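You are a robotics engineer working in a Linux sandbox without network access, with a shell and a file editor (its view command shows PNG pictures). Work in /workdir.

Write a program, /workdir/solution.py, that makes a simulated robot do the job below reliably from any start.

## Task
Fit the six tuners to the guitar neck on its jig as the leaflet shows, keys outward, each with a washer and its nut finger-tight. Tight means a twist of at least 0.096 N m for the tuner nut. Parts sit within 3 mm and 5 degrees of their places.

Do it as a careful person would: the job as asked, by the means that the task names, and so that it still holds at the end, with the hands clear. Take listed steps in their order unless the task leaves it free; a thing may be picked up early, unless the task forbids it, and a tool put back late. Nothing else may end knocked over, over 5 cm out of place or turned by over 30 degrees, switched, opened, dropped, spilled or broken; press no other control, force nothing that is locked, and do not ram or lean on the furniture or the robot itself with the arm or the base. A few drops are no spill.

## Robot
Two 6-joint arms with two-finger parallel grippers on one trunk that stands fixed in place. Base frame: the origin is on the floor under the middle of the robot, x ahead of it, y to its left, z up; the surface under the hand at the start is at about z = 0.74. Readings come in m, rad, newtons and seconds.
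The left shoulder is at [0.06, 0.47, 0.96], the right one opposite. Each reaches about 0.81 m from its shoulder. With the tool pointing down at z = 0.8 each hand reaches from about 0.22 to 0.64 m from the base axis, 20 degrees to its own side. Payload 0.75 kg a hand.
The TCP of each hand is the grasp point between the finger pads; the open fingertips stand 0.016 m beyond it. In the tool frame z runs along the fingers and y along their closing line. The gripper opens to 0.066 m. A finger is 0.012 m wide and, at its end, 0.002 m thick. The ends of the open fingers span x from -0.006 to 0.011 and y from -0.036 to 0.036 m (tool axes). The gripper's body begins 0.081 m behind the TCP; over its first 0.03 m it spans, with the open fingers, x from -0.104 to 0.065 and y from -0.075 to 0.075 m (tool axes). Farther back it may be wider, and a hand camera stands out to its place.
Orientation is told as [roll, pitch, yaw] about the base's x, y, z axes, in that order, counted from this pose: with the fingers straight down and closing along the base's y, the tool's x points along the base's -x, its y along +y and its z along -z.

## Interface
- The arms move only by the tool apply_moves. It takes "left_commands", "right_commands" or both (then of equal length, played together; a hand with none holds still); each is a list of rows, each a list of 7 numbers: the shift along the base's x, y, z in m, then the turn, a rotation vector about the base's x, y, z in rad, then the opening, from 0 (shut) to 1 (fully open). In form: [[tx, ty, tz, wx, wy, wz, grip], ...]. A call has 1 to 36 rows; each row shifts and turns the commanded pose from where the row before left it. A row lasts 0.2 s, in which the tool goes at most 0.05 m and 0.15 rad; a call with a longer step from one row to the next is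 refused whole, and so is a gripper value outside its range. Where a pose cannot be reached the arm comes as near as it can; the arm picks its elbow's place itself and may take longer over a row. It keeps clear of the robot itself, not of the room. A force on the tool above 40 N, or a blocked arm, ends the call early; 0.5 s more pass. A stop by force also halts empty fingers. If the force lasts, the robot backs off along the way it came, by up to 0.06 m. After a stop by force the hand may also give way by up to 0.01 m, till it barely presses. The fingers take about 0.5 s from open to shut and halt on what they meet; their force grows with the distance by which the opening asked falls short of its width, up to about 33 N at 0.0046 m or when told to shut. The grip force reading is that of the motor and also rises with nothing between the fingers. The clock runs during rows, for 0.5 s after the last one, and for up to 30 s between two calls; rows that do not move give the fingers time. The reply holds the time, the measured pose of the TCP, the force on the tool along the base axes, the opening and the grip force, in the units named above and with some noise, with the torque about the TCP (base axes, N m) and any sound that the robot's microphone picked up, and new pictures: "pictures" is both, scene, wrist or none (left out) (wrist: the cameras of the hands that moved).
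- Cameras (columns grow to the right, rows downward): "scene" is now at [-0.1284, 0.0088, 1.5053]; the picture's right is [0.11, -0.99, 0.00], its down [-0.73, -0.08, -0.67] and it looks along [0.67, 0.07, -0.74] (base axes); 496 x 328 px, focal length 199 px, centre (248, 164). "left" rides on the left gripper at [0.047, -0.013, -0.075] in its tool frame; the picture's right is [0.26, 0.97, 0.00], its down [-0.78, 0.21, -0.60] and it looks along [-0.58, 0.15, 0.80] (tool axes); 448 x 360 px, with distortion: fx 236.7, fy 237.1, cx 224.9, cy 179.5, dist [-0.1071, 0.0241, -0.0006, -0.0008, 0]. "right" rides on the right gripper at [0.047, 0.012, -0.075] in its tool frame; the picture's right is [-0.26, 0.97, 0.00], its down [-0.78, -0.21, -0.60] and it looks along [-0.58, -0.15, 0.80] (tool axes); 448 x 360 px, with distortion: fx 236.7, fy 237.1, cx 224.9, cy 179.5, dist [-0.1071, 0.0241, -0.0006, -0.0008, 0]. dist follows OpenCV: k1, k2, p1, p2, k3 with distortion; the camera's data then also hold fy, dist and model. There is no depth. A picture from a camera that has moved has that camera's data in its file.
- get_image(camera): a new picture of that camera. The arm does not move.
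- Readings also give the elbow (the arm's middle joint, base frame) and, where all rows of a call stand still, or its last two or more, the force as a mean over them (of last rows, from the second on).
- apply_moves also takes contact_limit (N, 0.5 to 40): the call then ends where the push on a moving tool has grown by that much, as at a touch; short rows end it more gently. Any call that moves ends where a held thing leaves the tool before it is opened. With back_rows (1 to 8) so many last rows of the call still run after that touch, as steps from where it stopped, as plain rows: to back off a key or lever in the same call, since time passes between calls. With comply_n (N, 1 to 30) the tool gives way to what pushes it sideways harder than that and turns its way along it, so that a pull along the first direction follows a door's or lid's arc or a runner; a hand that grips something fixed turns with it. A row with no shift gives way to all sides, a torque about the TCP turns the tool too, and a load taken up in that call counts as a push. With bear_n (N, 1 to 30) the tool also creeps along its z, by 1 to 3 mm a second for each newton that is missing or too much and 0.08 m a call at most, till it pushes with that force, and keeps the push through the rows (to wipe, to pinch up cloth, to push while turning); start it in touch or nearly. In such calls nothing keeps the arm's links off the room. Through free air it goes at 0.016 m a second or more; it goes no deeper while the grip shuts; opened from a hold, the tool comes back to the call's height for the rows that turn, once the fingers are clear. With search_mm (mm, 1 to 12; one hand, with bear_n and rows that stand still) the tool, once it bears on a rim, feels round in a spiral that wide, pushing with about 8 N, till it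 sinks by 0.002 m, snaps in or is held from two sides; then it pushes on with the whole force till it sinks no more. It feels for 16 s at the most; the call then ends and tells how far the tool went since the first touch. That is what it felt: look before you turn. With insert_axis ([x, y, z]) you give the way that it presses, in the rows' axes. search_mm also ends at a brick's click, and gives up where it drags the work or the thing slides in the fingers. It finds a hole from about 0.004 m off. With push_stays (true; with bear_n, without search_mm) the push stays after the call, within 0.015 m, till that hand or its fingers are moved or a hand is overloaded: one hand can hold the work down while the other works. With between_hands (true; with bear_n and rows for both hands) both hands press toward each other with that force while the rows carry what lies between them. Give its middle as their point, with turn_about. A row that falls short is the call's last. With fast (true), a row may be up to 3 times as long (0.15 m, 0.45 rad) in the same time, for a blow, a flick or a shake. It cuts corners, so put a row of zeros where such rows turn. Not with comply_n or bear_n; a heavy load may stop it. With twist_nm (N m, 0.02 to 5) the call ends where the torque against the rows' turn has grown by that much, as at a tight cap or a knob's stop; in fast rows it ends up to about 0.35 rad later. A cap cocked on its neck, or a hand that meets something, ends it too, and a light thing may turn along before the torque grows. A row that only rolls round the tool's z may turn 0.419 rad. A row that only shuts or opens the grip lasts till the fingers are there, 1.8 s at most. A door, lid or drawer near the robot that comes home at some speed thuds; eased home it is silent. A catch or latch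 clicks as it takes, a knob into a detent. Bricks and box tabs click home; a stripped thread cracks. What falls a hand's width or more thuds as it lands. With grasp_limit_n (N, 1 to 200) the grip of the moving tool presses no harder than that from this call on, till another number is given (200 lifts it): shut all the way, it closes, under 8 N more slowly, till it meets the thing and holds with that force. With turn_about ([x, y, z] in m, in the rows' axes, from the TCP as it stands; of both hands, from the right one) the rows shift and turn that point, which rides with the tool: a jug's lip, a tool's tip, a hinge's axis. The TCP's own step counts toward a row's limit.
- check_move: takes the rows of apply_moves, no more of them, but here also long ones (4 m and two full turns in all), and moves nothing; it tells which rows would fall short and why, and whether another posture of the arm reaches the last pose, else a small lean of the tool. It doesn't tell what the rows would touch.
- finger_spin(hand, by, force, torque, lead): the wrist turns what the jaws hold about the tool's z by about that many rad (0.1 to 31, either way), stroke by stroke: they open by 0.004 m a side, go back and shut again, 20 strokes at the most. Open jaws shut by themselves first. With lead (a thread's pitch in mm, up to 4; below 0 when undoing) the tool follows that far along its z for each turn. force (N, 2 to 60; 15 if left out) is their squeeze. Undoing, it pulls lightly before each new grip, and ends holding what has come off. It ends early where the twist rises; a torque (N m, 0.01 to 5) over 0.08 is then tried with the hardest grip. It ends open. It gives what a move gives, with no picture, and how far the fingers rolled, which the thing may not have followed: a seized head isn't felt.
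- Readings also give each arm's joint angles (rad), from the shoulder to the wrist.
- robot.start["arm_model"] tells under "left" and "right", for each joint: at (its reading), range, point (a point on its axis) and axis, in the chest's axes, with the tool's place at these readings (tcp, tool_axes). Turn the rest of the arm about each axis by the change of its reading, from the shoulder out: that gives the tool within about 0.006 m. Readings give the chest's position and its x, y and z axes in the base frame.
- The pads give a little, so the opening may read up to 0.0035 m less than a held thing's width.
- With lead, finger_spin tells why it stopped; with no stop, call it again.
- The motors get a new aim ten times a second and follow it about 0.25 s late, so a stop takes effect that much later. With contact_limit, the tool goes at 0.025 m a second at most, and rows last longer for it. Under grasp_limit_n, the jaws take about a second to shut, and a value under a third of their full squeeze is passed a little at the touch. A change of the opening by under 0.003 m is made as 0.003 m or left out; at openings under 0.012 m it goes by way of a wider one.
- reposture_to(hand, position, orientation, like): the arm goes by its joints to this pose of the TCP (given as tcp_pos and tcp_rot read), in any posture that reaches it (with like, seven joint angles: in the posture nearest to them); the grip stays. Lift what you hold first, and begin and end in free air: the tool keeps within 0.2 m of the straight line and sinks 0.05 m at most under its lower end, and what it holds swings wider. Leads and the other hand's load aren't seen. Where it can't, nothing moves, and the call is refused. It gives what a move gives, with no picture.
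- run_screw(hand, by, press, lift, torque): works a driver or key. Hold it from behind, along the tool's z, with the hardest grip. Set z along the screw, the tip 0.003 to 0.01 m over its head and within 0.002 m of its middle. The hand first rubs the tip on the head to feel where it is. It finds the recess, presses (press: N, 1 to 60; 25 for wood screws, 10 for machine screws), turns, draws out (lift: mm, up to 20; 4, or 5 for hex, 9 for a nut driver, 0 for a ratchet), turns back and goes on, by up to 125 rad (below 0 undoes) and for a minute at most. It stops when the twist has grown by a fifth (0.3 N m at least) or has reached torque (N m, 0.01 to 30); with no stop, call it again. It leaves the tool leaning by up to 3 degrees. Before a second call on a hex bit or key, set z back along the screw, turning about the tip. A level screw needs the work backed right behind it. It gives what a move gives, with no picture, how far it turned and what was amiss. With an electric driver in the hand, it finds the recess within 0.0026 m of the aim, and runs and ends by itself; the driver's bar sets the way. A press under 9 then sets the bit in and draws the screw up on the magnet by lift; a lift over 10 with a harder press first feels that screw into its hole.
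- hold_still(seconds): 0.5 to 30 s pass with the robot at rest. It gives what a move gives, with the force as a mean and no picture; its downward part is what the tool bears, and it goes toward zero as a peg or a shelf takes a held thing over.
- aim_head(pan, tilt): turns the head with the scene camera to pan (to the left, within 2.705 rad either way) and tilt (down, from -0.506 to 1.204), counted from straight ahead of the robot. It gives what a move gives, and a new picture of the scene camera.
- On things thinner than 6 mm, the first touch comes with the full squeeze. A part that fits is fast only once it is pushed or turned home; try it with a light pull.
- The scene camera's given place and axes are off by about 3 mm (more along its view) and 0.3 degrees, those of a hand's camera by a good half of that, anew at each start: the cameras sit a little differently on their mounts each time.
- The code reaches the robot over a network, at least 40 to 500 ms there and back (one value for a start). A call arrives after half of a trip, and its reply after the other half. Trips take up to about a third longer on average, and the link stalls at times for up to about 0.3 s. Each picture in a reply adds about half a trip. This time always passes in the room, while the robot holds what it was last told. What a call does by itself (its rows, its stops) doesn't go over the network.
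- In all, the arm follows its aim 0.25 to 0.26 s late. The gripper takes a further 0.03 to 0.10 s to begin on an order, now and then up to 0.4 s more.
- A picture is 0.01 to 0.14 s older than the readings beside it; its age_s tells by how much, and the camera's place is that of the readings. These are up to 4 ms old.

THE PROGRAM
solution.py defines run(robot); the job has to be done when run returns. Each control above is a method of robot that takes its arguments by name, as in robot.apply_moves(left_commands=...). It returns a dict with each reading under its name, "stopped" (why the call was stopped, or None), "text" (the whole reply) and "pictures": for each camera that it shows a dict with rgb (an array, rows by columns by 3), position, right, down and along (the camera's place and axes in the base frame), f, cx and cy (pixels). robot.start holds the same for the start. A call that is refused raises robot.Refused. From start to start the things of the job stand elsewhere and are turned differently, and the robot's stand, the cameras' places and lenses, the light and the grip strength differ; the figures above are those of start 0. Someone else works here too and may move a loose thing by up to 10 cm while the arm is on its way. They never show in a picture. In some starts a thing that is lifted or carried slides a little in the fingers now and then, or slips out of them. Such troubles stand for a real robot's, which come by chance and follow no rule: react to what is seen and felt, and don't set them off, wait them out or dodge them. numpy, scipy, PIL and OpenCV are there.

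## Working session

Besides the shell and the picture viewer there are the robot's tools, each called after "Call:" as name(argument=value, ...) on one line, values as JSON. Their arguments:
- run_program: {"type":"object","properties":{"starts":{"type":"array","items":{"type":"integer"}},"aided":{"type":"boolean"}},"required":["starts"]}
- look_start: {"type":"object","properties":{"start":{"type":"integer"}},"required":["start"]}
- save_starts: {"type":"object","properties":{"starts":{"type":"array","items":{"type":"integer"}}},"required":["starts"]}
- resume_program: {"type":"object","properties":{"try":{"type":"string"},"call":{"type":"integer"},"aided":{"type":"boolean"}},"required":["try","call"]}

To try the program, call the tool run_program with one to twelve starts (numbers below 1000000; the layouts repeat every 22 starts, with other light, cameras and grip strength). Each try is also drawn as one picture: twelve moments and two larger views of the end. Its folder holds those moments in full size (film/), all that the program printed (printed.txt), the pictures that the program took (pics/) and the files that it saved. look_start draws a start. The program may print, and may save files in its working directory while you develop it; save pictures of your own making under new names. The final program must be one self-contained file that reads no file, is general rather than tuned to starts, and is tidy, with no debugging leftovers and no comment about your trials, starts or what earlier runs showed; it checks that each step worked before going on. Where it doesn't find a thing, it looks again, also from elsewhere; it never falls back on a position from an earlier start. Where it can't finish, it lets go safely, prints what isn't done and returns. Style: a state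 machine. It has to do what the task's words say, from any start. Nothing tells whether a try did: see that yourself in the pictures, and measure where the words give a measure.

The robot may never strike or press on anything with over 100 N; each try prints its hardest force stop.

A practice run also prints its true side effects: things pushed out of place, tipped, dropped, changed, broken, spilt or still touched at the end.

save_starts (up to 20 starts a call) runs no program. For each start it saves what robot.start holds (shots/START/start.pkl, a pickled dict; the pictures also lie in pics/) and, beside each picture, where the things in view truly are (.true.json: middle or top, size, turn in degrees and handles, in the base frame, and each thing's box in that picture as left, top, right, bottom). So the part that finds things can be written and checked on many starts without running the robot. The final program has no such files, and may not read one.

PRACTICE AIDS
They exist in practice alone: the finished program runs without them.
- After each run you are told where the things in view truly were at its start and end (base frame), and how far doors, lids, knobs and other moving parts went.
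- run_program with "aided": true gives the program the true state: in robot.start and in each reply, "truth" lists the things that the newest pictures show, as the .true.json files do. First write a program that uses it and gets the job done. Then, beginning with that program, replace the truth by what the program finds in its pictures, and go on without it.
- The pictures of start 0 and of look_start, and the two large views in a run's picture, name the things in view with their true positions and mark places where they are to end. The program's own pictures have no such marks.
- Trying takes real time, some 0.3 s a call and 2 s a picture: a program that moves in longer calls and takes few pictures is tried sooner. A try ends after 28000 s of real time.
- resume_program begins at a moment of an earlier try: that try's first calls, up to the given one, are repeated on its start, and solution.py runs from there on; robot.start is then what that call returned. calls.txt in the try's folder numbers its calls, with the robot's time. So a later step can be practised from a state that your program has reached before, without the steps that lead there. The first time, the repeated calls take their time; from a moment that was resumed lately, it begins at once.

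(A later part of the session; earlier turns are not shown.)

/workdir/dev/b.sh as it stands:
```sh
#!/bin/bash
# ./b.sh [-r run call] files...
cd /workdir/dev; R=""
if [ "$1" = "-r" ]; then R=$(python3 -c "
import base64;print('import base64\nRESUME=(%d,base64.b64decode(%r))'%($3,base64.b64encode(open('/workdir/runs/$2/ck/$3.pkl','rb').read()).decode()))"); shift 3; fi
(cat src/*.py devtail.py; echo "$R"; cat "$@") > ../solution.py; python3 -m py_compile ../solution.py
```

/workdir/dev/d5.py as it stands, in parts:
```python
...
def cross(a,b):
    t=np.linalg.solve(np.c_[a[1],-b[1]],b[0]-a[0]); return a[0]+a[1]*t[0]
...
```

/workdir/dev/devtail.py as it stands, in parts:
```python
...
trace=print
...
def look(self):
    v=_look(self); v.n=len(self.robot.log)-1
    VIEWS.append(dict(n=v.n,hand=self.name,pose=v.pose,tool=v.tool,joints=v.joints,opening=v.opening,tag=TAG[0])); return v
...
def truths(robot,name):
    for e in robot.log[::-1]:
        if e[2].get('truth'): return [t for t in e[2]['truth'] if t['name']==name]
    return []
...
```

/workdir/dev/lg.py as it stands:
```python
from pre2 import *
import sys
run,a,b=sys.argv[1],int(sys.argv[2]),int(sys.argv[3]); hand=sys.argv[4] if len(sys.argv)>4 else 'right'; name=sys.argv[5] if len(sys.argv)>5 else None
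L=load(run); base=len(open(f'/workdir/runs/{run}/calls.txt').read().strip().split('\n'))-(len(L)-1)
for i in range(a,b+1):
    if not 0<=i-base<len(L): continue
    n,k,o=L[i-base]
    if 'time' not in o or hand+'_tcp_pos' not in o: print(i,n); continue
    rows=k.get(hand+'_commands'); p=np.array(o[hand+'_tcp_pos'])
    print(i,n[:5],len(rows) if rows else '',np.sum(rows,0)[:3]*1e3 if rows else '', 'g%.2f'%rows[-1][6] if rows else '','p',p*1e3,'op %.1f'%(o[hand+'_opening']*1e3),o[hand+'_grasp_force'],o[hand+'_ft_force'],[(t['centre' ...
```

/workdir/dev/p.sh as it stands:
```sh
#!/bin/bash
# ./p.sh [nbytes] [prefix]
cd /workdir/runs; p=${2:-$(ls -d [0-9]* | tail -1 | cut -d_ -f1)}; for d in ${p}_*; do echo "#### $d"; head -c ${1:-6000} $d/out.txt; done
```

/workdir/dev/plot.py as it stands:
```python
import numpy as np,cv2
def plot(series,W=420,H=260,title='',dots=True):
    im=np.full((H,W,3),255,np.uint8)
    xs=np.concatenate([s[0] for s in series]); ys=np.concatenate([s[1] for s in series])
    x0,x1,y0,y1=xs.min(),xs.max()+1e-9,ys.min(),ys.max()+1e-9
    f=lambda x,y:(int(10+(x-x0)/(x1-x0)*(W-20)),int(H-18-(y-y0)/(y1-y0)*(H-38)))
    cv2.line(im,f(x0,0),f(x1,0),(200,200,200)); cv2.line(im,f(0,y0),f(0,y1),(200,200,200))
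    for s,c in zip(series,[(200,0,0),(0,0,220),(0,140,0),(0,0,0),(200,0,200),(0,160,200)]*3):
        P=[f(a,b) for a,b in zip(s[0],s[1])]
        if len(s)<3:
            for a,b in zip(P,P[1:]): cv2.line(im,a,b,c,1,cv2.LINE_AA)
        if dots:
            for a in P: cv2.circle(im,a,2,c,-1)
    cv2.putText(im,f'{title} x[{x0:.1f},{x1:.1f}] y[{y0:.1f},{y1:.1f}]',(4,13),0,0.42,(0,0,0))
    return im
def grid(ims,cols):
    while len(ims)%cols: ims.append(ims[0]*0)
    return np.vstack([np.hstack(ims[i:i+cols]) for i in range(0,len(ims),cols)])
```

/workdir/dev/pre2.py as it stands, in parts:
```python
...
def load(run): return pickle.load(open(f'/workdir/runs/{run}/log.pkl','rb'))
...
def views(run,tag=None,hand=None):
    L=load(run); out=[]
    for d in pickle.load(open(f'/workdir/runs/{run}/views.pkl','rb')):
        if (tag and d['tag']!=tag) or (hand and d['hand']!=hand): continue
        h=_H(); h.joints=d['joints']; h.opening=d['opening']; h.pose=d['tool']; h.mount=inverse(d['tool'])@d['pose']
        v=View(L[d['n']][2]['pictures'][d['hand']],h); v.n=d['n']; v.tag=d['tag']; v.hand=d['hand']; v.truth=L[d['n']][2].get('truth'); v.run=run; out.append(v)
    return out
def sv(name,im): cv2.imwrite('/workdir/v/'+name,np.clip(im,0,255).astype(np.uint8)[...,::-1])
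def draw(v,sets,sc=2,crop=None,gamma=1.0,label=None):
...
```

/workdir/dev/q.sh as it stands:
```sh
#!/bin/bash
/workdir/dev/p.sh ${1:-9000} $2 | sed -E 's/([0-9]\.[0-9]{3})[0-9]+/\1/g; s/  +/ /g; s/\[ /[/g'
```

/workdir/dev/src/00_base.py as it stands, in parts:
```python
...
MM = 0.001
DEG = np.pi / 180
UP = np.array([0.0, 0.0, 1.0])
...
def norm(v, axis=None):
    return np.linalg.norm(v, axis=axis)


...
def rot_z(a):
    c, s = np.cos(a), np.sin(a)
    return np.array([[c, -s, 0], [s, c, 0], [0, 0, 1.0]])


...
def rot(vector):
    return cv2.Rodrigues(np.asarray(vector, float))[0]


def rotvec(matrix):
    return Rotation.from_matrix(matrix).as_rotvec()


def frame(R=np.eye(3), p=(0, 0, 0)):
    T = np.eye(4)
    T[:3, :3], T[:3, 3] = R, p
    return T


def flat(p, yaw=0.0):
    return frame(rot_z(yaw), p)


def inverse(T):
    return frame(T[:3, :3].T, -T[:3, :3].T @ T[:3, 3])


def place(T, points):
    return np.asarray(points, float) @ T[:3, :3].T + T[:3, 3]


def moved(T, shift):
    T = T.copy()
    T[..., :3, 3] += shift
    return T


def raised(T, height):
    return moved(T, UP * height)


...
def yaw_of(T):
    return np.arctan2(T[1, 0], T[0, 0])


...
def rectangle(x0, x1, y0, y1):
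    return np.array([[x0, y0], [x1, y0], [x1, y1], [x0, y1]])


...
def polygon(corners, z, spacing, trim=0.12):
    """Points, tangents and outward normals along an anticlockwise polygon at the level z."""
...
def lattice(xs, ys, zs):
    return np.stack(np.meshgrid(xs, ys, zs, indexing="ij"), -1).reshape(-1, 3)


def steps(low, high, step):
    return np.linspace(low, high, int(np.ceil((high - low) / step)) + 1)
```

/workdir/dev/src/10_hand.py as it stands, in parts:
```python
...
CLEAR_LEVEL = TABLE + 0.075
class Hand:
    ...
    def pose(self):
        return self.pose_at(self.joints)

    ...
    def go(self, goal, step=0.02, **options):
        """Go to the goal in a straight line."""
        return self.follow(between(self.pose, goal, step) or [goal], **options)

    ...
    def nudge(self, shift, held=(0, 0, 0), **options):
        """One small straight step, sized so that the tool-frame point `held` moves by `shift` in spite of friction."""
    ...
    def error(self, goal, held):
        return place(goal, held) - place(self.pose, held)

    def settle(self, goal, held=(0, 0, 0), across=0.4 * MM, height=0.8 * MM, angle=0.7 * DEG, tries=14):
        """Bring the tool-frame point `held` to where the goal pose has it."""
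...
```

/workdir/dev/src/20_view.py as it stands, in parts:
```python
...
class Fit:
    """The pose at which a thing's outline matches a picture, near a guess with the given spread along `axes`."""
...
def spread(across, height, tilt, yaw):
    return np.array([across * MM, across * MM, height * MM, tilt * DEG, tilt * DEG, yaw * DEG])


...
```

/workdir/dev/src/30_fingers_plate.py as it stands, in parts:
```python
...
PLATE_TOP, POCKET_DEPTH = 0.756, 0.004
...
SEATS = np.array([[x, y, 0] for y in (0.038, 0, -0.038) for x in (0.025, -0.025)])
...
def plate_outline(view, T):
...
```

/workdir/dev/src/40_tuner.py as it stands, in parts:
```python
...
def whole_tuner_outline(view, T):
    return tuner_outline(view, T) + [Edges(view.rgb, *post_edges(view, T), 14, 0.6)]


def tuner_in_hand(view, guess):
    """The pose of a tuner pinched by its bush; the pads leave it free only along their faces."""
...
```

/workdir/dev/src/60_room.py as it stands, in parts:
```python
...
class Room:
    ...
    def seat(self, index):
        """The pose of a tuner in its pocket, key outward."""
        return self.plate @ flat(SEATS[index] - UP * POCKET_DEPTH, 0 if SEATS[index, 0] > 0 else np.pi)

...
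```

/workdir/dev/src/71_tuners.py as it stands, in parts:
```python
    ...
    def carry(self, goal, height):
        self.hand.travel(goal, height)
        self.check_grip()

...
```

```bash
cd /workdir/dev
python3 - <<'E'
from pre2 import *
B=lattice(steps(-.01,.01,.0005),steps(-.011,.011,.0005),steps(0,.011,.0001))
B=B[(np.abs(B[:,0])>.00999)|(np.abs(B[:,1])>.01099)|(B[:,2]==0)]
for th in (3,4,5,6,8):
    P=B@rot(np.array([-1,1,0])*th*DEG).T; lo=P[:,2].min(); out=[]
    for d in (1,2,3,4):
        Q=P[P[:,2]<lo+d*MM]
        best=max(min(20.48-np.ptp((Q@rot_z(y*DEG))[:,0])*1e3,22.65-np.ptp((Q@rot_z(y*DEG))[:,1])*1e3) for y in np.arange(-2,2,.1))
        out.append(round(best,2))
    print(th,'corner below centre %.2f'%(-lo*1e3),'slack at depth 1..4',out)
E
```

```text
3 corner below centre 1.10 slack at depth 1..4 [np.float64(1.46), np.float64(0.4), np.float64(0.35), np.float64(0.3)]
4 corner below centre 1.46 slack at depth 1..4 [np.float64(6.45), np.float64(0.39), np.float64(0.32), np.float64(0.25)]
5 corner below centre 1.83 slack at depth 1..4 [np.float64(9.44), np.float64(0.38), np.float64(0.3), np.float64(0.21)]
6 corner below centre 2.19 slack at depth 1..4 [np.float64(10.93), np.float64(1.38), np.float64(0.28), np.float64(0.17)]
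8 corner below centre 2.91 slack at depth 1..4 [np.float64(13.41), np.float64(6.34), np.float64(0.26), np.float64(0.12)]
```

```bash
cd /workdir/dev; cat > t1.py <<'E'
def tr(job):
    p=(job.hand.pose@job.held)[:3,3]
    return [(t['tilt'],t['yaw'],t['foot_top_z'][0]) for t in truths(job.robot,'tuner') if norm(np.array(t['centre'][:2])-p[:2])<0.022]
def tip_in(self,err,th=5*DEG,side=1):
    room,hand=self.room,self.hand
    corner=np.array([-1,side,0.])
    rim=raised(room.seat(self.seat),POCKET_DEPTH)
    way=rim[:3,:3]@corner
    tipped=rim@frame(rot(np.cross(UP,corner)*th))
    hand.go(raised(moved(tipped,-way*1.5*MM)@inverse(self.held),0.008))
    for turn in range(5):
        view=hand.look()
        fit=tuner_in_hand(view,hand.pose@self.held); d=inverse(hand.pose@self.held)@fit.pose
        if turn==0: trace("in hand", fit.count, round(fit.share, 2), d[:3, 3] * 1e3, rotvec(d[:3, :3]) / DEG)
        if fit.share>0.45 and turn==0: self.held=inverse(hand.pose)@fit.pose
        plate=Fit(view,plate_outline,room.plate,spread(1,1,0.1,0.1),(4,3,2,1.5)).pose
        goal=moved(plate@inverse(room.plate)@tipped@flat((0,0,0),err[3]*DEG),err[:3]*MM)@inverse(self.held)
        twist=rotvec(goal[:3,:3]@hand.pose[:3,:3].T)
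        if abs(twist[2])<1*DEG and norm(twist[:2])<1.5*DEG: break
        hand.go(raised(moved(goal,-way*1.5*MM),0.007))
    foot=self.held[:3,3]; n=self.robot.n
    def show(s): trace('   ',s,-hand.error(goal,foot)@rim[:3,:3]*1e3*[-1,side,1], rotvec(hand.pose[:3,:3]@goal[:3,:3].T)/DEG,tr(self),hand.reply[hand.name+'_ft_force'])
    hand.settle(raised(moved(goal,-way*1.5*MM),0.0035),foot,across=0.5*MM,height=0.9*MM,angle=np.pi); show('hover')
    hand.settle(raised(moved(goal,-way*1.5*MM),0.0005),foot,across=0.7*MM,height=0.5*MM,angle=np.pi,tries=4); show('dip')
    for k in range(4):
        hand.nudge(way*1.2*MM,foot); show('side')
    for k in range(3):
        hand.nudge(way*0.3*MM-UP*1.3*MM,foot); show('down')
    trace('calls',self.robot.n-n)
    hand.nudge(UP*0.012-way*0.003)
@dev
def run(job,name):
    rim=raised(job.room.seat(job.seat),POCKET_DEPTH)
    job.carry(raised(rim@inverse(job.held),0.008),CLEAR_LEVEL+0.02)
    for err,side in (((0,0,0,0),1),((0,0,0,0),-1),((.7,.7,0,1),1),((-.7,.7,0,-1),1),((.7,-.7,0,2),-1),((-.7,-.7,0,-2),-1)):
        trace('ERR',err,side); tip_in(job,np.array(err,float),5*DEG,side)
E
./b.sh -r 043_start10 52 t1.py
```

```text
(no output)
```

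Call:
resume_program(try="043_start10", call=52, aided=true)

```text
start 10: the program ran to its end; ended at 207 s after 116 calls; force stops 0; side effects: nk tuner1 is still touched; picture: runs/044_start10/film.png
truly, at the start (base frame, m): guitar neck middle [0.227, 0.4, 0.754], turned -87.0 degrees; tuner middle [0.496, 0.077, 0.762], turned -12.0 degrees; fibre washer middle [0.501, -0.086, 0.761], turned -63.0 degrees; tuner middle [0.246, -0.141, 0.762], turned 138.0 degrees; fibre washer middle [0.531, -0.071, 0.761], turned -63.0 degrees; tuner middle [0.354, -0.146, 0.762], turned -164.0 degrees; fibre washer middle [0.562, -0.056, 0.761], turned -63.0 degrees; tuner middle [0.354, -0.214, 0.762], turned 136.0 degrees; fibre washer middle [0.516, -0.117, 0.761], turned -63.0 degrees; tuner middle [0.242, -0.216, 0.762], turned -148.0 degrees; fibre washer middle [0.546, -0.102, 0.761], turned -63.0 degrees; tuner middle [0.39, -0.052, 0.762], turned -136.0 degrees; fibre washer middle [0.577, -0.086, 0.761], turned -63.0 degrees; tuner nut middle [0.531, -0.147, 0.763], turned -63.0 degrees; tuner nut middle [0.562, -0.132, 0.763], turned -63.0 degrees; tuner nut middle [0.592, -0.117, 0.763], turned -63.0 degrees
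truly, at the end (base frame, m): guitar neck middle [0.227, 0.4, 0.754], turned -87.0 degrees; tuner middle [0.428, 0.149, 0.788], turned 87.0 degrees; tuner middle [0.246, -0.141, 0.762], turned 138.0 degrees; tuner middle [0.354, -0.146, 0.762], turned -164.0 degrees; tuner middle [0.354, -0.214, 0.762], turned 136.0 degrees; tuner middle [0.242, -0.216, 0.762], turned -148.0 degrees; tuner middle [0.39, -0.052, 0.762], turned -136.0 degrees; peg board middle [0.554, -0.117, 0.752], turned -63.0 degrees; tuner leaflet middle [0.658, 0.325, 0.873], turned -98.0 degrees
```

```bash
cd /workdir/dev; ./q.sh 12000 | cut -c1-130
```

```text
#### 044_start10
ERR (0, 0, 0, 0) 1
in hand 38 0.63 [0. -0.05 -0.02] [0.21 0.17 0.13]
 hover [-1.4 -1.51 4.05] [0.09 0.01 1.07] [(7, 91.0, 0.758)] [-8.3, 7.4, 1.7]
 dip [-0.89 -1.19 0.14] [-0.03 0.01 0.95] [(7, 91.0, 0.754)] [4.9, -5.9, -1.9]
 side [-0.23 -0.46 -0.13] [0.2 0.13 0.96] [(7, 91.0, 0.754)] [8.8, -8.5, -5.0]
 side [0.62 0.57 -0.53] [0.25 0.19 0.96] [(7, 91.0, 0.754)] [9.0, -8.6, -4.8]
 side [0.88 1.47 -0.22] [0.26 -0.03 0.88] [(7, 91.0, 0.754)] [10.6, -10.9, -5.1]
 side [0.95 1.91 0.06] [0.15 -0.1 0.88] [(7, 91.0, 0.754)] [10.4, -10.3, -5.3]
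 down [0.79 2. -0.75] [-0.02 -0.22 0.75] [(7, 91.0, 0.754)] [10.3, -10.8, -3.7]
 down [0.75 1.57 -1.77] [-0.23 -0.46 0.72] [(7, 91.0, 0.753)] [7.7, -8.6, -1.9]
 down [0.72 1.37 -2.69] [-0.4 -0.52 0.6 ] [(8, 91.0, 0.752)] [8.5, -9.2, -0.6]
calls 15
ERR (0, 0, 0, 0) -1
in hand 42 0.7 [-0.12 -0.02 -0.01] [-0.18 0.05 0.11]
 hover [-1.52 -1.52 3.73] [0.04 0.07 -0.05] [(7, 90.0, 0.758)] [0.1, -1.8, -1.8]
 dip [-1.6 -2.16 0.57] [-0.24 -0.05 -0.2 ] [(7, 90.0, 0.755)] [-6.6, 9.3, 3.0]
 side [-0.24 -1.42 0.4 ] [-0.13 0.06 -0.11] [(7, 90.0, 0.755)] [-7.8, 10.0, 1.0]
 side [0.07 -1.25 0.51] [-0.07 0.06 -0.06] [(7, 90.0, 0.755)] [-6.2, 9.1, 1.6]
 side [0.28 -1.26 0.61] [-0.07 0.06 0.06] [(7, 90.0, 0.755)] [-5.2, 9.6, 0.9]
 side [0.63 -1.16 0.62] [-0.07 -0.06 0.14] [(7, 90.0, 0.755)] [-4.7, 7.8, 2.2]
 down [0.93 -1.22 0.04] [0.05 -0.05 0.14] [(7, 90.0, 0.754)] [6.3, -4.9, -0.5]
 down [0.93 -1.23 -1.79] [-0.12 -0.23 0.15] [(7, 90.0, 0.753)] [5.6, -4.0, 1.4]
 down [0.86 -1.23 -2.08] [-0.11 -0.34 0.12] [(7, 90.0, 0.752)] [2.8, -0.6, 3.2]
calls 17
ERR (0.7, 0.7, 0, 1) 1
in hand 41 0.68 [0.04 -0.17 -0.03] [-0.18 0.15 -0.19]
 hover [-1.7 -1.74 3.8 ] [-0.74 -0.87 0.26] [(8, 91.0, 0.758)] [4.5, -3.6, 1.4]
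 dip [-1.67 -1.51 0.69] [-1.01 -1.16 0.06] [(9, 91.0, 0.755)] [2.2, -2.5, 1.9]
 side [-0.66 -0.24 0.31] [-0.73 -0.98 0.24] [(8, 91.0, 0.754)] [-4.6, 6.4, 3.0]
 side [0.81 1.05 0.04] [-0.41 -0.67 0.27] [(8, 91.0, 0.754)] [7.6, -7.2, -3.3]
 side [1.21 1.18 -0.16] [-0.35 -0.67 0.27] [(8, 91.0, 0.754)] [8.2, -6.1, -3.5]
 side [1.88 0.91 -0.89] [-0.63 -0.74 0.14] [(8, 91.0, 0.753)] [10.1, -11.4, -5.9]
 down [1.84 0.91 -0.9 ] [-0.79 -0.97 0.01] [(8, 91.0, 0.753)] [10.1, -10.3, -3.8]
 down [1.81 0.94 -1.31] [-0.9 -1.04 -0.06] [(8, 91.0, 0.753)] [6.9, -8.4, -0.4]
 down [1.57 0.81 -2.3 ] [-0.95 -1.27 -0.08] [(9, 90.0, 0.752)] [6.7, -5.8, 0.9]
calls 14
ERR (-0.7, 0.7, 0, -1) 1
in hand 40 0.68 [-0.08 -0.16 -0.02] [-0.35 -0.08 -0.28]
 hover [-1.77 -1.23 3.8 ] [-0.48 -0.59 -0.46] [(8, 88.0, 0.758)] [5.2, -4.0, 0.8]
 dip [-2.26 -1.64 0.55] [-0.13 -0.52 -0.57] [(8, 88.0, 0.755)] [-8.6, 8.7, 1.7]
 side [-1.26 -0.47 0.97] [0.14 -0.17 -0.53] [(7, 88.0, 0.755)] [1.7, -2.7, -2.9]
 side [-1.16 -0.47 0.97] [0.14 -0.17 -0.54] [(7, 88.0, 0.755)] [6.1, -5.5, -3.6]
 side [-0.02 0.49 -0.22] [0.25 -0.1 -0.53] [(7, 88.0, 0.754)] [8.9, -8.7, -4.2]
 side [0.29 0.59 -0.26] [-0.09 -0.28 -0.61] [(7, 88.0, 0.754)] [10.9, -10.6, -4.9]
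 down [-0.2 0.69 -0.97] [-0.25 -0.46 -0.63] [(8, 88.0, 0.753)] [7.7, -8.6, -2.8]
 down [-0.43 0.31 -2.2 ] [-0.54 -0.69 -0.77] [(8, 88.0, 0.752)] [8.6, -9.8, -1.5]
 down [-0.4 0.24 -2.41] [-0.65 -0.81 -0.9 ] [(8, 88.0, 0.752)] [8.0, -9.6, 0.1]
calls 13
ERR (0.7, -0.7, 0, 2) -1
in hand 39 0.65 [0.07 0.04 -0.02] [-0.14 -0.05 0.3 ]
 hover [-1.63 -1.24 3.75] [0.37 0. 0.87] [(7, 93.0, 0.758)] [6.2, -6.0, -2.1]
 dip [-1.65 -1.67 1.16] [0.43 0.01 0.75] [(7, 93.0, 0.755)] [-7.2, 9.4, 4.6]
 side [-1.68 -1.61 1.18] [0.5 -0.1 0.95] [(7, 93.0, 0.755)] [-7.8, 11.9, 3.3]
 side [-1.66 -1.61 1.28] [0.5 -0.1 1.06] [(7, 93.0, 0.755)] [-7.2, 10.5, 3.3]
 side [-1.7 -1.53 1.39] [0.51 -0.21 1.26] [(7, 93.0, 0.755)] [-5.1, 8.3, 2.6]
 side [-1.58 -1.43 1.39] [0.51 -0.21 1.37] [(7, 94.0, 0.755)] [-4.2, 9.6, 2.4]
 down [-1.59 -1.31 1.29] [0.47 -0.39 1.33] [(8, 93.0, 0.755)] [9.2, -5.5, 4.6]
 down [-1.84 -1.6 1.03] [0.65 -0.48 1.35] [(8, 93.0, 0.755)] [6.6, -4.4, 5.5]
 down [-1.71 -1.95 -0.28] [0.55 -0.6 1.37] [(8, 93.0, 0.754)] [7.1, -4.5, 8.7]
calls 15
ERR (-0.7, -0.7, 0, -2) -1
in hand 41 0.69 [-0.03 0. -0.01] [-0.04 0.02 -0.49]
 hover [-1.61 -1.15 3.51] [-0.53 -0.33 -0.9 ] [(7, 87.0, 0.758)] [7.2, -7.2, -3.0]
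 dip [-1.2 -1.81 0.66] [-0.76 -0.44 -1.17] [(7, 87.0, 0.755)] [-9.2, 10.1, 3.0]
 side [0.19 -1.14 1.01] [-0.53 -0.45 -1.05] [(7, 87.0, 0.755)] [-8.2, 11.6, 2.1]
 side [0.76 -0.46 1.12] [-0.53 -0.57 -0.74] [(7, 87.0, 0.756)] [-6.1, 9.2, 0.9]
 side [0.86 -0.46 1.22] [-0.53 -0.57 -0.74] [(7, 88.0, 0.756)] [-5.6, 8.8, 2.0]
 side [3.66 3.25 2.02] [-0.53 -0.57 -1.08] [(7, 87.0, 0.756)] [-8.8, 10.9, 1.4]
 down [3.8 3.35 1.13] [-0.53 -0.57 -0.86] [(7, 87.0, 0.756)] [-6.5, 8.6, 2.4]
 down [3.54 4.07 1.22] [-0.58 -0.69 -0.77] [(7, 87.0, 0.756)] [-8.8, 11.1, 4.4]
 down [3.24 4.47 1.09] [-0.75 -0.86 -0.82] [(7, 87.0, 0.756)] [7.4, -7.3, 4.4]
calls 15
```

```bash
cd /workdir/dev; cat > u1.py <<'E'
from pre2 import *
import sys
def ck(run,n):
    return pickle.load(open(f'/workdir/runs/{run}/ck/{n}.pkl','rb'))
ims=[]
for run,n in (('043_start10',52),('043_start4',143),('043_start13',82),('043_start5',56)):
    name,hands,st=ck(run,n); plate=st['room'][2]['plate']; held=st['held']
    v=[v for v in views(run,'seat_tuner') if v.n>n][1]
    T=tuner_in_hand(v,v.tool@held); P=Fit(v,plate_outline,plate,spread(1,1,.1,.1),(4,3,2,1.5)); P2=Fit(v,plate_outline,plate,spread(5,5,3,3),(4,3,2,1.5))
    F=Fit(v,whole_tuner_outline,T.pose,spread(3,3,5,5),(3,2,1.5,1.5))
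    print(run,T.count,T.share,P.count,P.share,(P.pose-plate)[:3,3]*1e3,'free',P2.count,(P2.pose-plate)[:3,3]*1e3,rotvec(P2.pose[:3,:3]@plate[:3,:3].T)/DEG,'tuner free',F.count,(F.pose-T.pose)[:3,3]*1e3,rotvec(F.pose[:3,:3]@T.pose[:3,:3].T)/DEG,'eye',(v.eye-T.pose[:3,3])*1e3)
    ims.append(draw(v,[np.vstack([place(T.pose,e.points) for e in whole_tuner_outline(v,T.pose)]),np.vstack([place(P.pose,e.points) for e in plate_outline(v,P.pose)]),place(T.pose,polygon(rectangle(-.01,.01,-.011,.011),0,.002)[0])],4,(place(T.pose,[0.01,0,.015]),75),0.8))
sv('t.png',grid(ims,2))
E
python3 u1.py
```

```text
043_start10 39 0.65 85 0.7142857142857143 [ 0.09 -0.15 -0.13] free 86 [ 0.14 -0.14 -0.1 ] [-0.1  0.3 -0. ] tuner free 42 [ 0.35  0.09 -1.14] [ 0.85 -0.2   0.14] eye [-10.57  22.09 118.3 ]
043_start4 64 0.7901234567901234 44 0.3697478991596639 [-0.06  0.42 -0.1 ] free 44 [-0.06  0.42 -0.3 ] [ 0.18 -0.35  0.05] tuner free 68 [-0.03 -0.09 -0.28] [-0.66  0.17 -0.27] eye [-20.08 -54.01  96.9 ]
043_start13 67 0.8933333333333333 114 0.7450980392156863 [0.54 0.2  0.39] free 114 [0.52 0.2  0.51] [ 0.1  -0.06  0.09] tuner free 67 [ 0.1  -0.11 -0.34] [-0.24 -0.59  0.13] eye [ 19.5   -3.63 124.15]
043_start5 54 0.8307692307692308 64 0.7441860465116279 [ 0.17  0.18 -0.38] free 68 [ 0.24  0.2  -0.55] [-0.13  0.32  0.11] tuner free 56 [ 0.17  0.01 -0.89] [ 0.44 -0.4  -0.  ] eye [ 16.88  24.64 112.63]
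```

View /workdir/v/t.png

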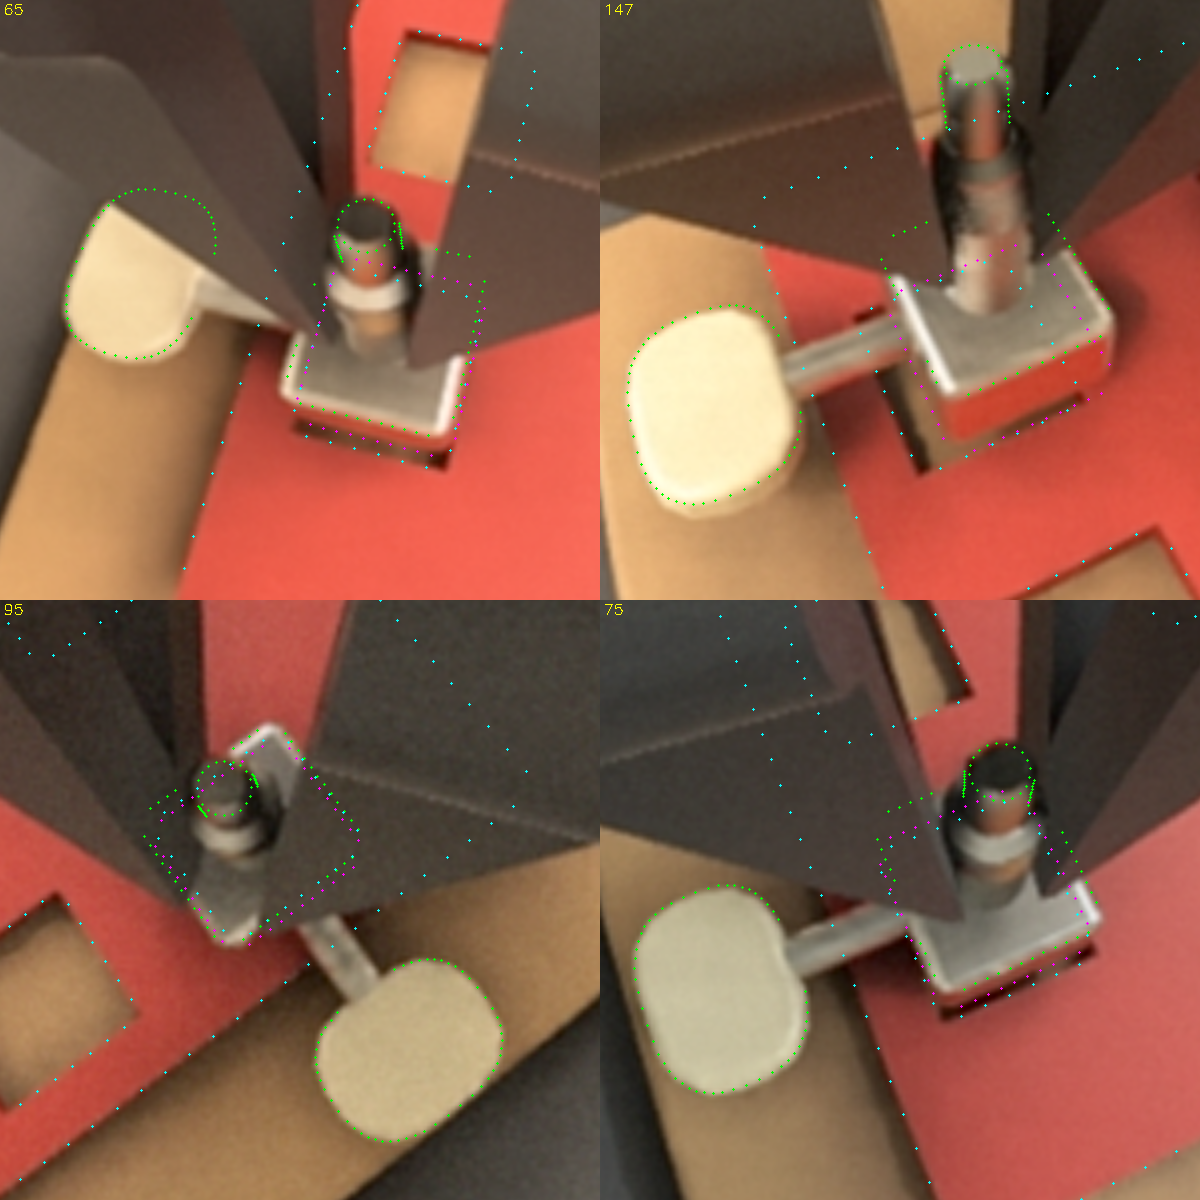

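```bash
cd /workdir/dev; cat > u2.py <<'E'
from pre2 import *
import os,re
def ck(run,n):
    return pickle.load(open(f'/workdir/runs/{run}/ck/{n}.pkl','rb'))
out=[]
for s in (0,1,3,4,6,8,9,11):
    run='043_start%d'%s; txt=open(f'/workdir/runs/{run}/out.txt').read()
    V=views(run,'check_tuner')
    for n,tr in re.findall(r'== check_tuner \[(\d+)\]\ntruth (.*)',txt):
        if not tr.startswith('[(0,'): continue
        n=int(n); name,hands,st=ck(run,n); plate=st['room'][2]['plate']; k=st['seat']
        v=[v for v in V if v.n>n][0]
        P=Fit(v,plate_outline,plate,spread(1,1,.1,.1),(4,3,2,1.5)); seat=P.pose@flat(SEATS[k]-UP*POCKET_DEPTH,0 if SEATS[k,0]>0 else np.pi)
        F=Fit(v,whole_tuner_outline,seat,spread(2,.05,.05,3),(4,3,2,1.5,1.5)); d=inverse(seat)@F.pose
        eye=place(inverse(seat),v.eye)
        print(s,k,'plate',P.count,'tuner',F.count,round(F.share,2),'d',d[:2,3]*1e3,'yaw %.1f'%(yaw_of(d)/DEG),'eye',(eye*1e3).round())
        out.append((run,v.n,seat))
    del V
pickle.dump(out,open('seated.pkl','wb'))
E
python3 u2.py
```

```text
0 0 plate 135 tuner 80 0.7 d [0.28 0.49] yaw -0.9 eye [  7.  -7. 149.]
0 2 plate 127 tuner 85 0.69 d [-0.31 -0.56] yaw 0.1 eye [ 12.   5. 148.]
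0 1 plate 138 tuner 59 0.5 d [-0.73 -0.26] yaw -0.4 eye [-13.  -8. 153.]
0 4 plate 87 tuner 84 0.74 d [-0.36  0.18] yaw 0.2 eye [ 13.  11. 148.]
1 0 plate 155 tuner 94 0.83 d [-0.04  0.05] yaw -0.2 eye [  6. -11. 150.]
1 2 plate 143 tuner 86 0.7 d [-0.14  0.16] yaw -0.3 eye [ 15.  -0. 153.]
1 1 plate 66 tuner 66 0.61 d [0.6 0.7] yaw 0.5 eye [ 58.  51. 108.]
1 4 plate 70 tuner 84 0.65 d [-0.24 -0.13] yaw 0.7 eye [ 22.  18. 146.]
1 3 plate 46 tuner 72 0.56 d [0.51 1.4 ] yaw 0.2 eye [ 24.  63. 128.]
1 5 plate 81 tuner 85 0.62 d [-0.45 -0.31] yaw 0.1 eye [ -5.  -9. 156.]
3 0 plate 156 tuner 90 0.75 d [ 0.1  -0.04] yaw -1.3 eye [ 12. -10. 147.]
3 2 plate 123 tuner 77 0.65 d [-0.33 -0.3 ] yaw -0.9 eye [ 14.   1. 145.]
3 4 plate 71 tuner 81 0.69 d [-0.16 -0.17] yaw 0.0 eye [ 21.  22. 142.]
3 3 plate 71 tuner 88 0.69 d [0.09 0.15] yaw 0.7 eye [ 39.  44. 125.]
3 5 plate 43 tuner 94 0.75 d [0.1  0.31] yaw 0.7 eye [ 48.  38. 127.]
4 0 plate 165 tuner 79 0.67 d [-0.51 -0.13] yaw -0.7 eye [ 15.  17. 145.]
4 2 plate 132 tuner 79 0.74 d [-0.23 -0.16] yaw 0.3 eye [ 18.  20. 142.]
4 1 plate 148 tuner 60 0.5 d [-0.59 -0.36] yaw 0.3 eye [-11.  -6. 149.]
4 4 plate 83 tuner 76 0.72 d [-0.25 -0.25] yaw 0.8 eye [ 16.  19. 145.]
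4 3 plate 79 tuner 92 0.72 d [-0.04 -0.23] yaw 0.3 eye [ 39.  12. 139.]
6 0 plate 86 tuner 92 0.73 d [-0.17  0.66] yaw 0.6 eye [ 30.  52. 127.]
6 1 plate 49 tuner 83 0.66 d [-0.06  0.64] yaw 0.4 eye [ 40.  64. 111.]
6 2 plate 117 tuner 113 0.82 d [-0.22  0.2 ] yaw 0.1 eye [ -1.  13. 148.]
6 3 plate 130 tuner 86 0.71 d [-0.5  -0.11] yaw 1.6 eye [-12.   9. 152.]
6 4 plate 125 tuner 102 0.74 d [-0.24 -0.47] yaw -0.4 eye [  1. -12. 153.]
6 5 plate 72 tuner 92 0.71 d [-0.21  0.43] yaw -0.7 eye [ 34. -24. 138.]Traceback (most recent call last):
  File "/workdir/dev/u2.py", line 8, in <module>
    V=views(run,'check_tuner')
  File "/workdir/dev/pre2.py", line 9, in views
    L=load(run); out=[]
  File "/workdir/dev/pre2.py", line 6, in load
    def load(run): return pickle.load(open(f'/workdir/runs/{run}/log.pkl','rb'))
                                      ~~~~^^^^^^^^^^^^^^^^^^^^^^^^^^^^^^^^^^^^^
FileNotFoundError: [Errno 2] No such file or directory: '/workdir/runs/043_start8/log.pkl'
```

```bash
cd /workdir/runs; grep -H "stopped.*left the tool" */out.txt | grep -v "\['" | sed -E 's/ +/ /g' | cut -c1-110; echo; grep -H -E "^in hand" */out.txt | python3 -c "
import sys,re
import collections
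n=collections.Counter(); 
for l in sys.stdin:
    r=l.split('/')[0]; m=re.findall(r'\[([^\]]*)\]',l)
    if len(m)<2: continue
    a=[float(x) for x in m[0].split()]; b=[float(x) for x in m[1].split()]
    n[r]+=1
    if r.startswith('043') and (max(map(abs,a))>1.5 or max(map(abs,b))>5) and n[r]<14: print(r,n[r],re.sub(' +',' ',l.split(':',1)[1].strip()))
print(sum(n.values()))"; ls 043_start8/pics | sed -n 95,104p; grep -n "pick_tuner \[48" 043_start8/out.txt
```

```text
029_start7/out.txt: [596] apply_moves stopped: stopped in row 1 (right hand): the held thing left the tool; th
033_start7/out.txt: [487] apply_moves stopped: stopped in row 1 (right hand): the held thing left the tool; th
042_start7/out.txt: [728] apply_moves stopped: stopped in row 1 (right hand): the held thing left the tool; th
043_start1/out.txt: [813] apply_moves stopped: stopped in row 4 (left hand): the held thing left the tool; the
043_start1/out.txt: [828] apply_moves stopped: stopped in row 4 (left hand): the held thing left the tool; the
043_start1/out.txt: [1321] apply_moves stopped: stopped in row 4 (right hand): the held thing left the tool; t
043_start1/out.txt: [1378] apply_moves stopped: stopped in row 3 (right hand): the held thing left the tool; t
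043_start13/out.txt: [507] apply_moves stopped: stopped in row 6 (left hand): the held thing left the tool; th
043_start2/out.txt: [2411] apply_moves stopped: stopped in row 5 (left hand): the held thing left the tool; th
043_start9/out.txt: [1066] apply_moves stopped: stopped in row 5 (right hand): the held thing left the tool; t

043_start0 2 in hand 80 0.93 [ 0.4 0.19 -2.41] [-1.09 0.55 -0.62]
043_start0 8 in hand 19 0.66 [0.45 5.54 0.42] [12.37 -2.38 8.52]
043_start0 10 in hand 28 0.78 [-0.02 0.43 -4.16] [-0.1 0.01 3.28]
043_start1 7 in hand 61 0.7 [ 0.47 2.43 -0.59] [ 4.29 -1.24 -2.49]
043_start1 8 in hand 61 0.71 [ 1.22 -1.13 -3.06] [1.38 1.03 3.89]
043_start10 6 in hand 60 0.62 [-2.75 -1.69 2.16] [-3.37 5.82 -0.67]
043_start10 7 in hand 27 0.32 [-3.95 -3.08 -0.76] [-4.24 3.86 0.57]
043_start11 7 in hand 18 0.64 [-0.52 -2.35 -4.02] [-10.28 2.98 11.8 ]
043_start11 8 in hand 17 0.74 [ 1.29 7.28 -3.93] [ 8.72 -1.71 -0.66]
043_start13 6 in hand 12 0.46 [-0.7 3.85 0.25] [13.26 0.6 19.38]
043_start13 7 in hand 2 0.67 [-0.83 4.8 0.43] [ 8.97 0.6 12.55]
043_start13 8 in hand 9 0.23 [-0.99 3.74 -3.84] [ 10.97 3.34 -12.16]
043_start13 10 in hand 34 0.54 [-4.09 6.98 -3.64] [ 12.14 9. -10.66]
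043_start13 11 in hand 69 0.8 [ 2.87 -4.46 -2.44] [-7.79 -2.27 0.66]
043_start2 6 in hand 71 0.65 [1.62 1.68 3.13] [ 7.05 -5.07 5.17]
043_start2 7 in hand 34 0.36 [-3.95 -4.38 0.7 ] [-9.78 9.02 2.64]
043_start2 8 in hand 82 0.86 [-3.13 -3.86 1.02] [-9.79 8.66 -0.11]
043_start2 9 in hand 81 0.79 [0.47 0.13 1.76] [-3.61 3.93 0.75]
043_start3 3 in hand 33 0.35 [-0.93 -2.68 -0.44] [-7.08 2.76 -1.61]
043_start3 4 in hand 32 0.34 [-1.82 -5.13 -3.48] [-7.69 2.92 -2.58]
043_start3 5 in hand 35 0.34 [ 2.17 5.4 -1.08] [ 7.3 -2.04 -13.17]
043_start3 6 in hand 35 0.39 [-1.33 -4.62 -2.33] [ -8.15 2.02 -11.96]
043_start3 7 in hand 34 0.29 [ 1.36 3.51 -2.78] [15.21 -4.63 6.96]
043_start3 8 in hand 63 0.62 [-1.4 -3.64 -2.93] [-9.91 2.82 6.2 ]
043_start4 8 in hand 31 0.58 [-0.82 5.45 -3.27] [11.39 1.95 -1.16]
043_start4 12 in hand 30 0.65 [-1.13 6.48 0.22] [11.78 2.24 1.09]
043_start5 6 in hand 27 0.57 [-1.68 -6.6 -5.8 ] [-11.68 0.38 -6.94]
043_start5 9 in hand 17 0.31 [ 0.83 -6.75 -3.22] [-8.39 1.39 6.88]
043_start5 10 in hand 51 0.86 [-1.15 -6.26 -4.02] [-13.7 -0.15 0.23]
043_start5 12 in hand 17 0.4 [ 0.73 -0.47 1.57] [ -3.42 -4.15 -18. ]
043_start5 13 in hand 19 0.4 [0.93 1.07 0.07] [ 6.68 -6.24 -15.75]
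043_start6 4 in hand 40 0.69 [ 0.69 -1.86 -2.29] [-5.84 -2.16 2.23]
043_start6 5 in hand 74 0.91 [ 0.61 0.32 -2. ] [-0.07 0.12 0.02]
043_start8 2 in hand 66 0.87 [ 1.01 -2.05 -0.92] [-1.07 -0.31 1.66]
043_start8 6 in hand 20 0.71 [-0.23 -1.09 0.4 ] [-5.59 0.9 2.66]
043_start8 8 in hand 55 0.73 [ 0.72 -0. -1.88] [ 1.1 0.11 -1.05]
043_start9 8 in hand 50 0.79 [-0.57 -3.85 2.05] [-10.58 1.71 1.99]
043_start9 9 in hand 29 0.46 [-5.63 -1.22 0.07] [1.82 9.32 3.83]
043_start9 10 in hand 17 0.4 [ 0.43 -4.77 0.63] [-11.43 -2.89 -2.19]
043_start9 11 in hand 21 0.5 [ 4.44 -5.06 0.66] [-12.45 -10.4 -11.43]
043_start9 12 in hand 19 0.46 [ 5.72 -7.2 1.3 ] [-14.69 -11.81 -12.23]
284
10033_right.json
10033_right.png
10035_right.json
10035_right.png
10037_right.json
10037_right.png
10039_right.json
10039_right.png
10041_right.json
10041_right.png
88:== pick_tuner [482]
3328:== pick_tuner [4802]
3334:== pick_tuner [4810]
3340:== pick_tuner [4818]
3346:== pick_tuner [4826]
3352:== pick_tuner [4834]
3358:== pick_tuner [4842]
3364:== pick_tuner [4850]
3370:== pick_tuner [4858]
3376:== pick_tuner [4866]
3382:== pick_tuner [4874]
3388:== pick_tuner [4882]
3394:== pick_tuner [4890]
3400:== pick_tuner [4898]
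```

```bash
cd /workdir/runs; sed -E 's/([0-9]\.[0-9]{3})[0-9]+/\1/g; s/  +/ /g; s/\[ /[/g' 043_start13/out.txt | grep -B12 -A3 "\[507\] apply" | cut -c1-150; cd ../dev; python3 lg.py 043_start13 503 508 left tuner | cut -c1-220;  cd ../runs; sed -E 's/([0-9]\.[0-9]{3})[0-9]+/\1/g; s/  +/ /g; s/\[ /[/g' 043_start9/out.txt | grep -B5 "\[1066\] apply" | cut -c1-150; cd ../dev;  python3 lg.py 043_start9 1063 1067 right tuner | cut -c1-220; python3 lg.py 043_start2 2408 2412 left tuner | cut -c1-220; ls ../runs/043_start8/pics | grep -E "^0*48[0-9]_.*png"; du -sh ../runs/043_start{8,11}
```

```text
 [415] ['left hand out of reach, approached as far as the arm can: row 1 (row 1: joint 2 at its end (1 is at the shoulder); short by 0.008 m and 0.0 r
 try 0 turns 6 False height -2.0 [0.57 -0.14 0.61]
== check_tuner [426]
truth [(0, [0.756, 0.799])]
sits 8 0.07 0.24
== seat_tuner [439]
in hand 9 0.23 [-0.99 3.74 -3.84] [10.97 3.34 -12.16]
 try 0 turns 0 False height -1.8 [0.81 -0.11 0.48]
== check_tuner [487]
truth []
sits 22 0.22 0.32
== seat_tuner [506]
 [507] apply_moves stopped: stopped in row 6 (left hand): the held thing left the tool; the commanded pose is now the measured one
 [507] ['stopped in row 6 (left hand): the held thing left the tool; the commanded pose is now the measured one']
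!! TROUBLE Lost a part slipped out of the fingers [507]
== recover [507]
503 apply 1 [ 2.7  6.8 -1.7] g0.36 p [569.1  62.3 780. ] op 23.6 0.1 [12.7, -9.4, -1.8] [([0.577, 0.077, 0.778], 0)]
504 apply 1 [-2.5 -7.2  2.9] g0.36 p [569.2  59.3 785.2] op 23.6 0.1 [-11.3, 7.6, 1.9] [([0.577, 0.077, 0.778], 0)]
505 apply 1 [ 2.4  6.9 -3. ] g0.36 p [570.3  60.4 783.9] op 23.6 0.1 [10.5, -6.5, -0.3] [([0.577, 0.077, 0.778], 0)]
506 apply 1 [0. 0. 0.] g0.00 p [569.5  61.1 781.8] op 4.4 32.6 [14.3, -9.1, 0.6] [([0.579, 0.078, 0.778], 1)]
507 apply 10 [-2.4  1.3  0.4] g0.00 p [567.2  62.6 842.1] op 0.0 25.8 [-13.0, 7.8, -0.7] []
508 apply 1 [0. 0. 0.] g0.45 p [568.9  61.9 842.7] op 30.0 0.1 [8.3, -5.8, -0.8] []
 try 0 turns 0 True height -3.0 [-0.27 0.12 -0.51]
== check_tuner [1056]
truth [(90, [0.756, 0.778])]
sits 21 0.17 0.24
== seat_tuner [1065]
 [1066] apply_moves stopped: stopped in row 5 (right hand): the held thing left the tool; the commanded pose is now the measured one
1063 apply 1 [-1.5 -2.1  0.8] g0.36 p [464.7 -78.5 783.4] op 24.0 0.2 [5.7, 4.5, -0.6] [([0.482, -0.078, 0.767], 90)]
1064 apply 1 [ 0.9 -1.7 -1. ] g0.36 p [464.1 -78.9 782.7] op 24.0 0.0 [4.5, 5.2, 1.3] [([0.482, -0.078, 0.767], 90)]
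1065 apply 1 [0. 0. 0.] g0.00 p [464.1 -78.9 782.6] op 7.2 32.2 [2.6, 2.3, 0.9] [([0.482, -0.078, 0.767], 90)]
1066 apply 10 [-2.5 -0.2  2.1] g0.00 p [464.2 -79.6 845.5] op 0.0 24.2 [-7.6, -5.7, -0.1] []
1067 apply    p [464.3 -79.6 845.6] op 0.0 24.5 [-5.0, -3.9, 0.4] []
2408 apply 1 [0.5 3.9 6.6] g0.36 p [418.4 113.4 786.3] op 24.3 0.2 [6.3, -7.5, -2.8] [([0.447, 0.129, 0.767], 90)]
2409 apply 1 [0.  0.3 0.8] g0.36 p [418.1 114.  786.4] op 24.3 0.1 [4.1, -6.5, -3.8] [([0.447, 0.129, 0.767], 90)]
2410 apply 1 [0. 0. 0.] g0.00 p [418.4 114.4 786.5] op 4.6 32.8 [6.8, -9.3, 0.3] [([0.447, 0.13, 0.767], 90)]
2411 apply 10 [-3.8  0.3 -2.1] g0.00 p [418.3 113.8 850.9] op 0.0 22.9 [1.2, -1.1, -0.2] []
2412 apply 1 [0. 0. 0.] g0.45 p [418.3 113.8 850.9] op 30.0 0.2 [1.1, -1.2, 0.6] []
1.4G	../runs/043_start8
949M	../runs/043_start11
```

```bash
cd /workdir/runs; ls 043_start8/pics | sort -n | awk -F_ '$1>478 && $1<492' ; ls 043_start8 | head -20; sed -n 482,492p 043_start8/calls.txt | cut -c1-150
```

```text
479_right.json
479_right.png
calls.txt
ck
film
film.png
out.txt
pics
printed.txt
solution.py
482 641.5 s get_image
483 648.8 s apply_moves
484 649.0 s get_image
485 652.6 s apply_moves
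486 652.8 s get_image
487 655.2 s apply_moves
488 655.4 s get_image
489 659.7 s apply_moves
490 659.9 s get_image
491 666.8 s apply_moves
492 667.0 s get_image
```

```bash
cd /workdir/runs; ls 043_start8/pics | sort -n | awk -F_ '$1>400 && $1<800' | grep png | tr '\n' ' '; cd ../dev; python3 - <<'E'
from pre2 import *
import glob
fs=sorted(glob.glob('/workdir/runs/043_start8/pics/100[34]*.png'))[:8]
print(fs)
sv('t.png',grid([cv2.imread(f)[::-1,::-1,::-1].copy() for f in fs[:4]],2))
E
```

```text
401_left.png 404_left.png 419_left.png 422_left.png 425_left.png 442_left.png 446_right.png 464_right.png 466_right.png 475_right.png 479_right.png 512_right.png 526_right.png 528_right.png 530_right.png 532_right.png 534_right.png 537_right.png 539_right.png 541_right.png 543_right.png 545_right.png 547_right.png 549_right.png 551_right.png 554_right.png 556_right.png 558_right.png 560_right.png 562_right.png 564_right.png 566_right.png 568_right.png 570_right.png 573_right.png 575_right.png 577_right.png 579_right.png 581_right.png 583_right.png 585_right.png 587_right.png 589_right.png 591_right.png 594_right.png 596_right.png 598_right.png 600_right.png 602_right.png 604_right.png 606_right.png 608_right.png 610_right.png 613_right.png 615_right.png 617_right.png 619_right.png 621_right.png 623_right.png 625_right.png 627_right.png 629_right.png 631_right.png 633_right.png 636_right.png 638_right.png 640_right.png 642_right.png 644_right.png 646_right.png 648_right.png 650_right.png 652_right.png 654_right.png 657_right.png 659_right.png 661_right.png 663_right.png 665_right.png 667_right.png 669_right.png 671_right.png 673_right.png 675_right.png 677_right.png 680_right.png 682_right.png 684_right.png 686_right.png 688_right.png 690_right.png 692_right.png 694_right.png 696_right.png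 698_right.png 700_right.png 702_right.png 705_right.png 707_right.png 709_right.png 711_right.png 713_right.png 715_right.png 717_right.png 719_right.png 721_right.png 723_right.png 725_right.png 727_right.png 729_right.png 732_right.png 734_right.png 736_right.png 738_right.png 740_right.png 742_right.png 744_right.png 746_right.png 748_right.png 750_right.png 752_right.png 754_right.png 756_right.png 758_right.png 761_right.png 763_right.png 765_right.png 767_right.png 769_right.png 771_right.png 773_right.png 775_right.png 777_right.png 779_right.png 781_right.png 783_right.png 785_right.png 788_right.png 790_right.png 792_right.png 794_right.png 796_right.png 798_right.png ['/workdir/runs/043_start8/pics/10031_right.png', '/workdir/runs/043_start8/pics/10033_right.png', '/workdir/runs/043_start8/pics/10035_right.png', '/workdir/runs/043_start8/pics/10037_right.png', '/workdir/runs/043_start8/pics/10039_right.png', '/workdir/runs/043_start8/pics/10041_right.png', '/workdir/runs/043_start8/pics/10043_right.png', '/workdir/runs/043_start8/pics/10045_right.png']
```

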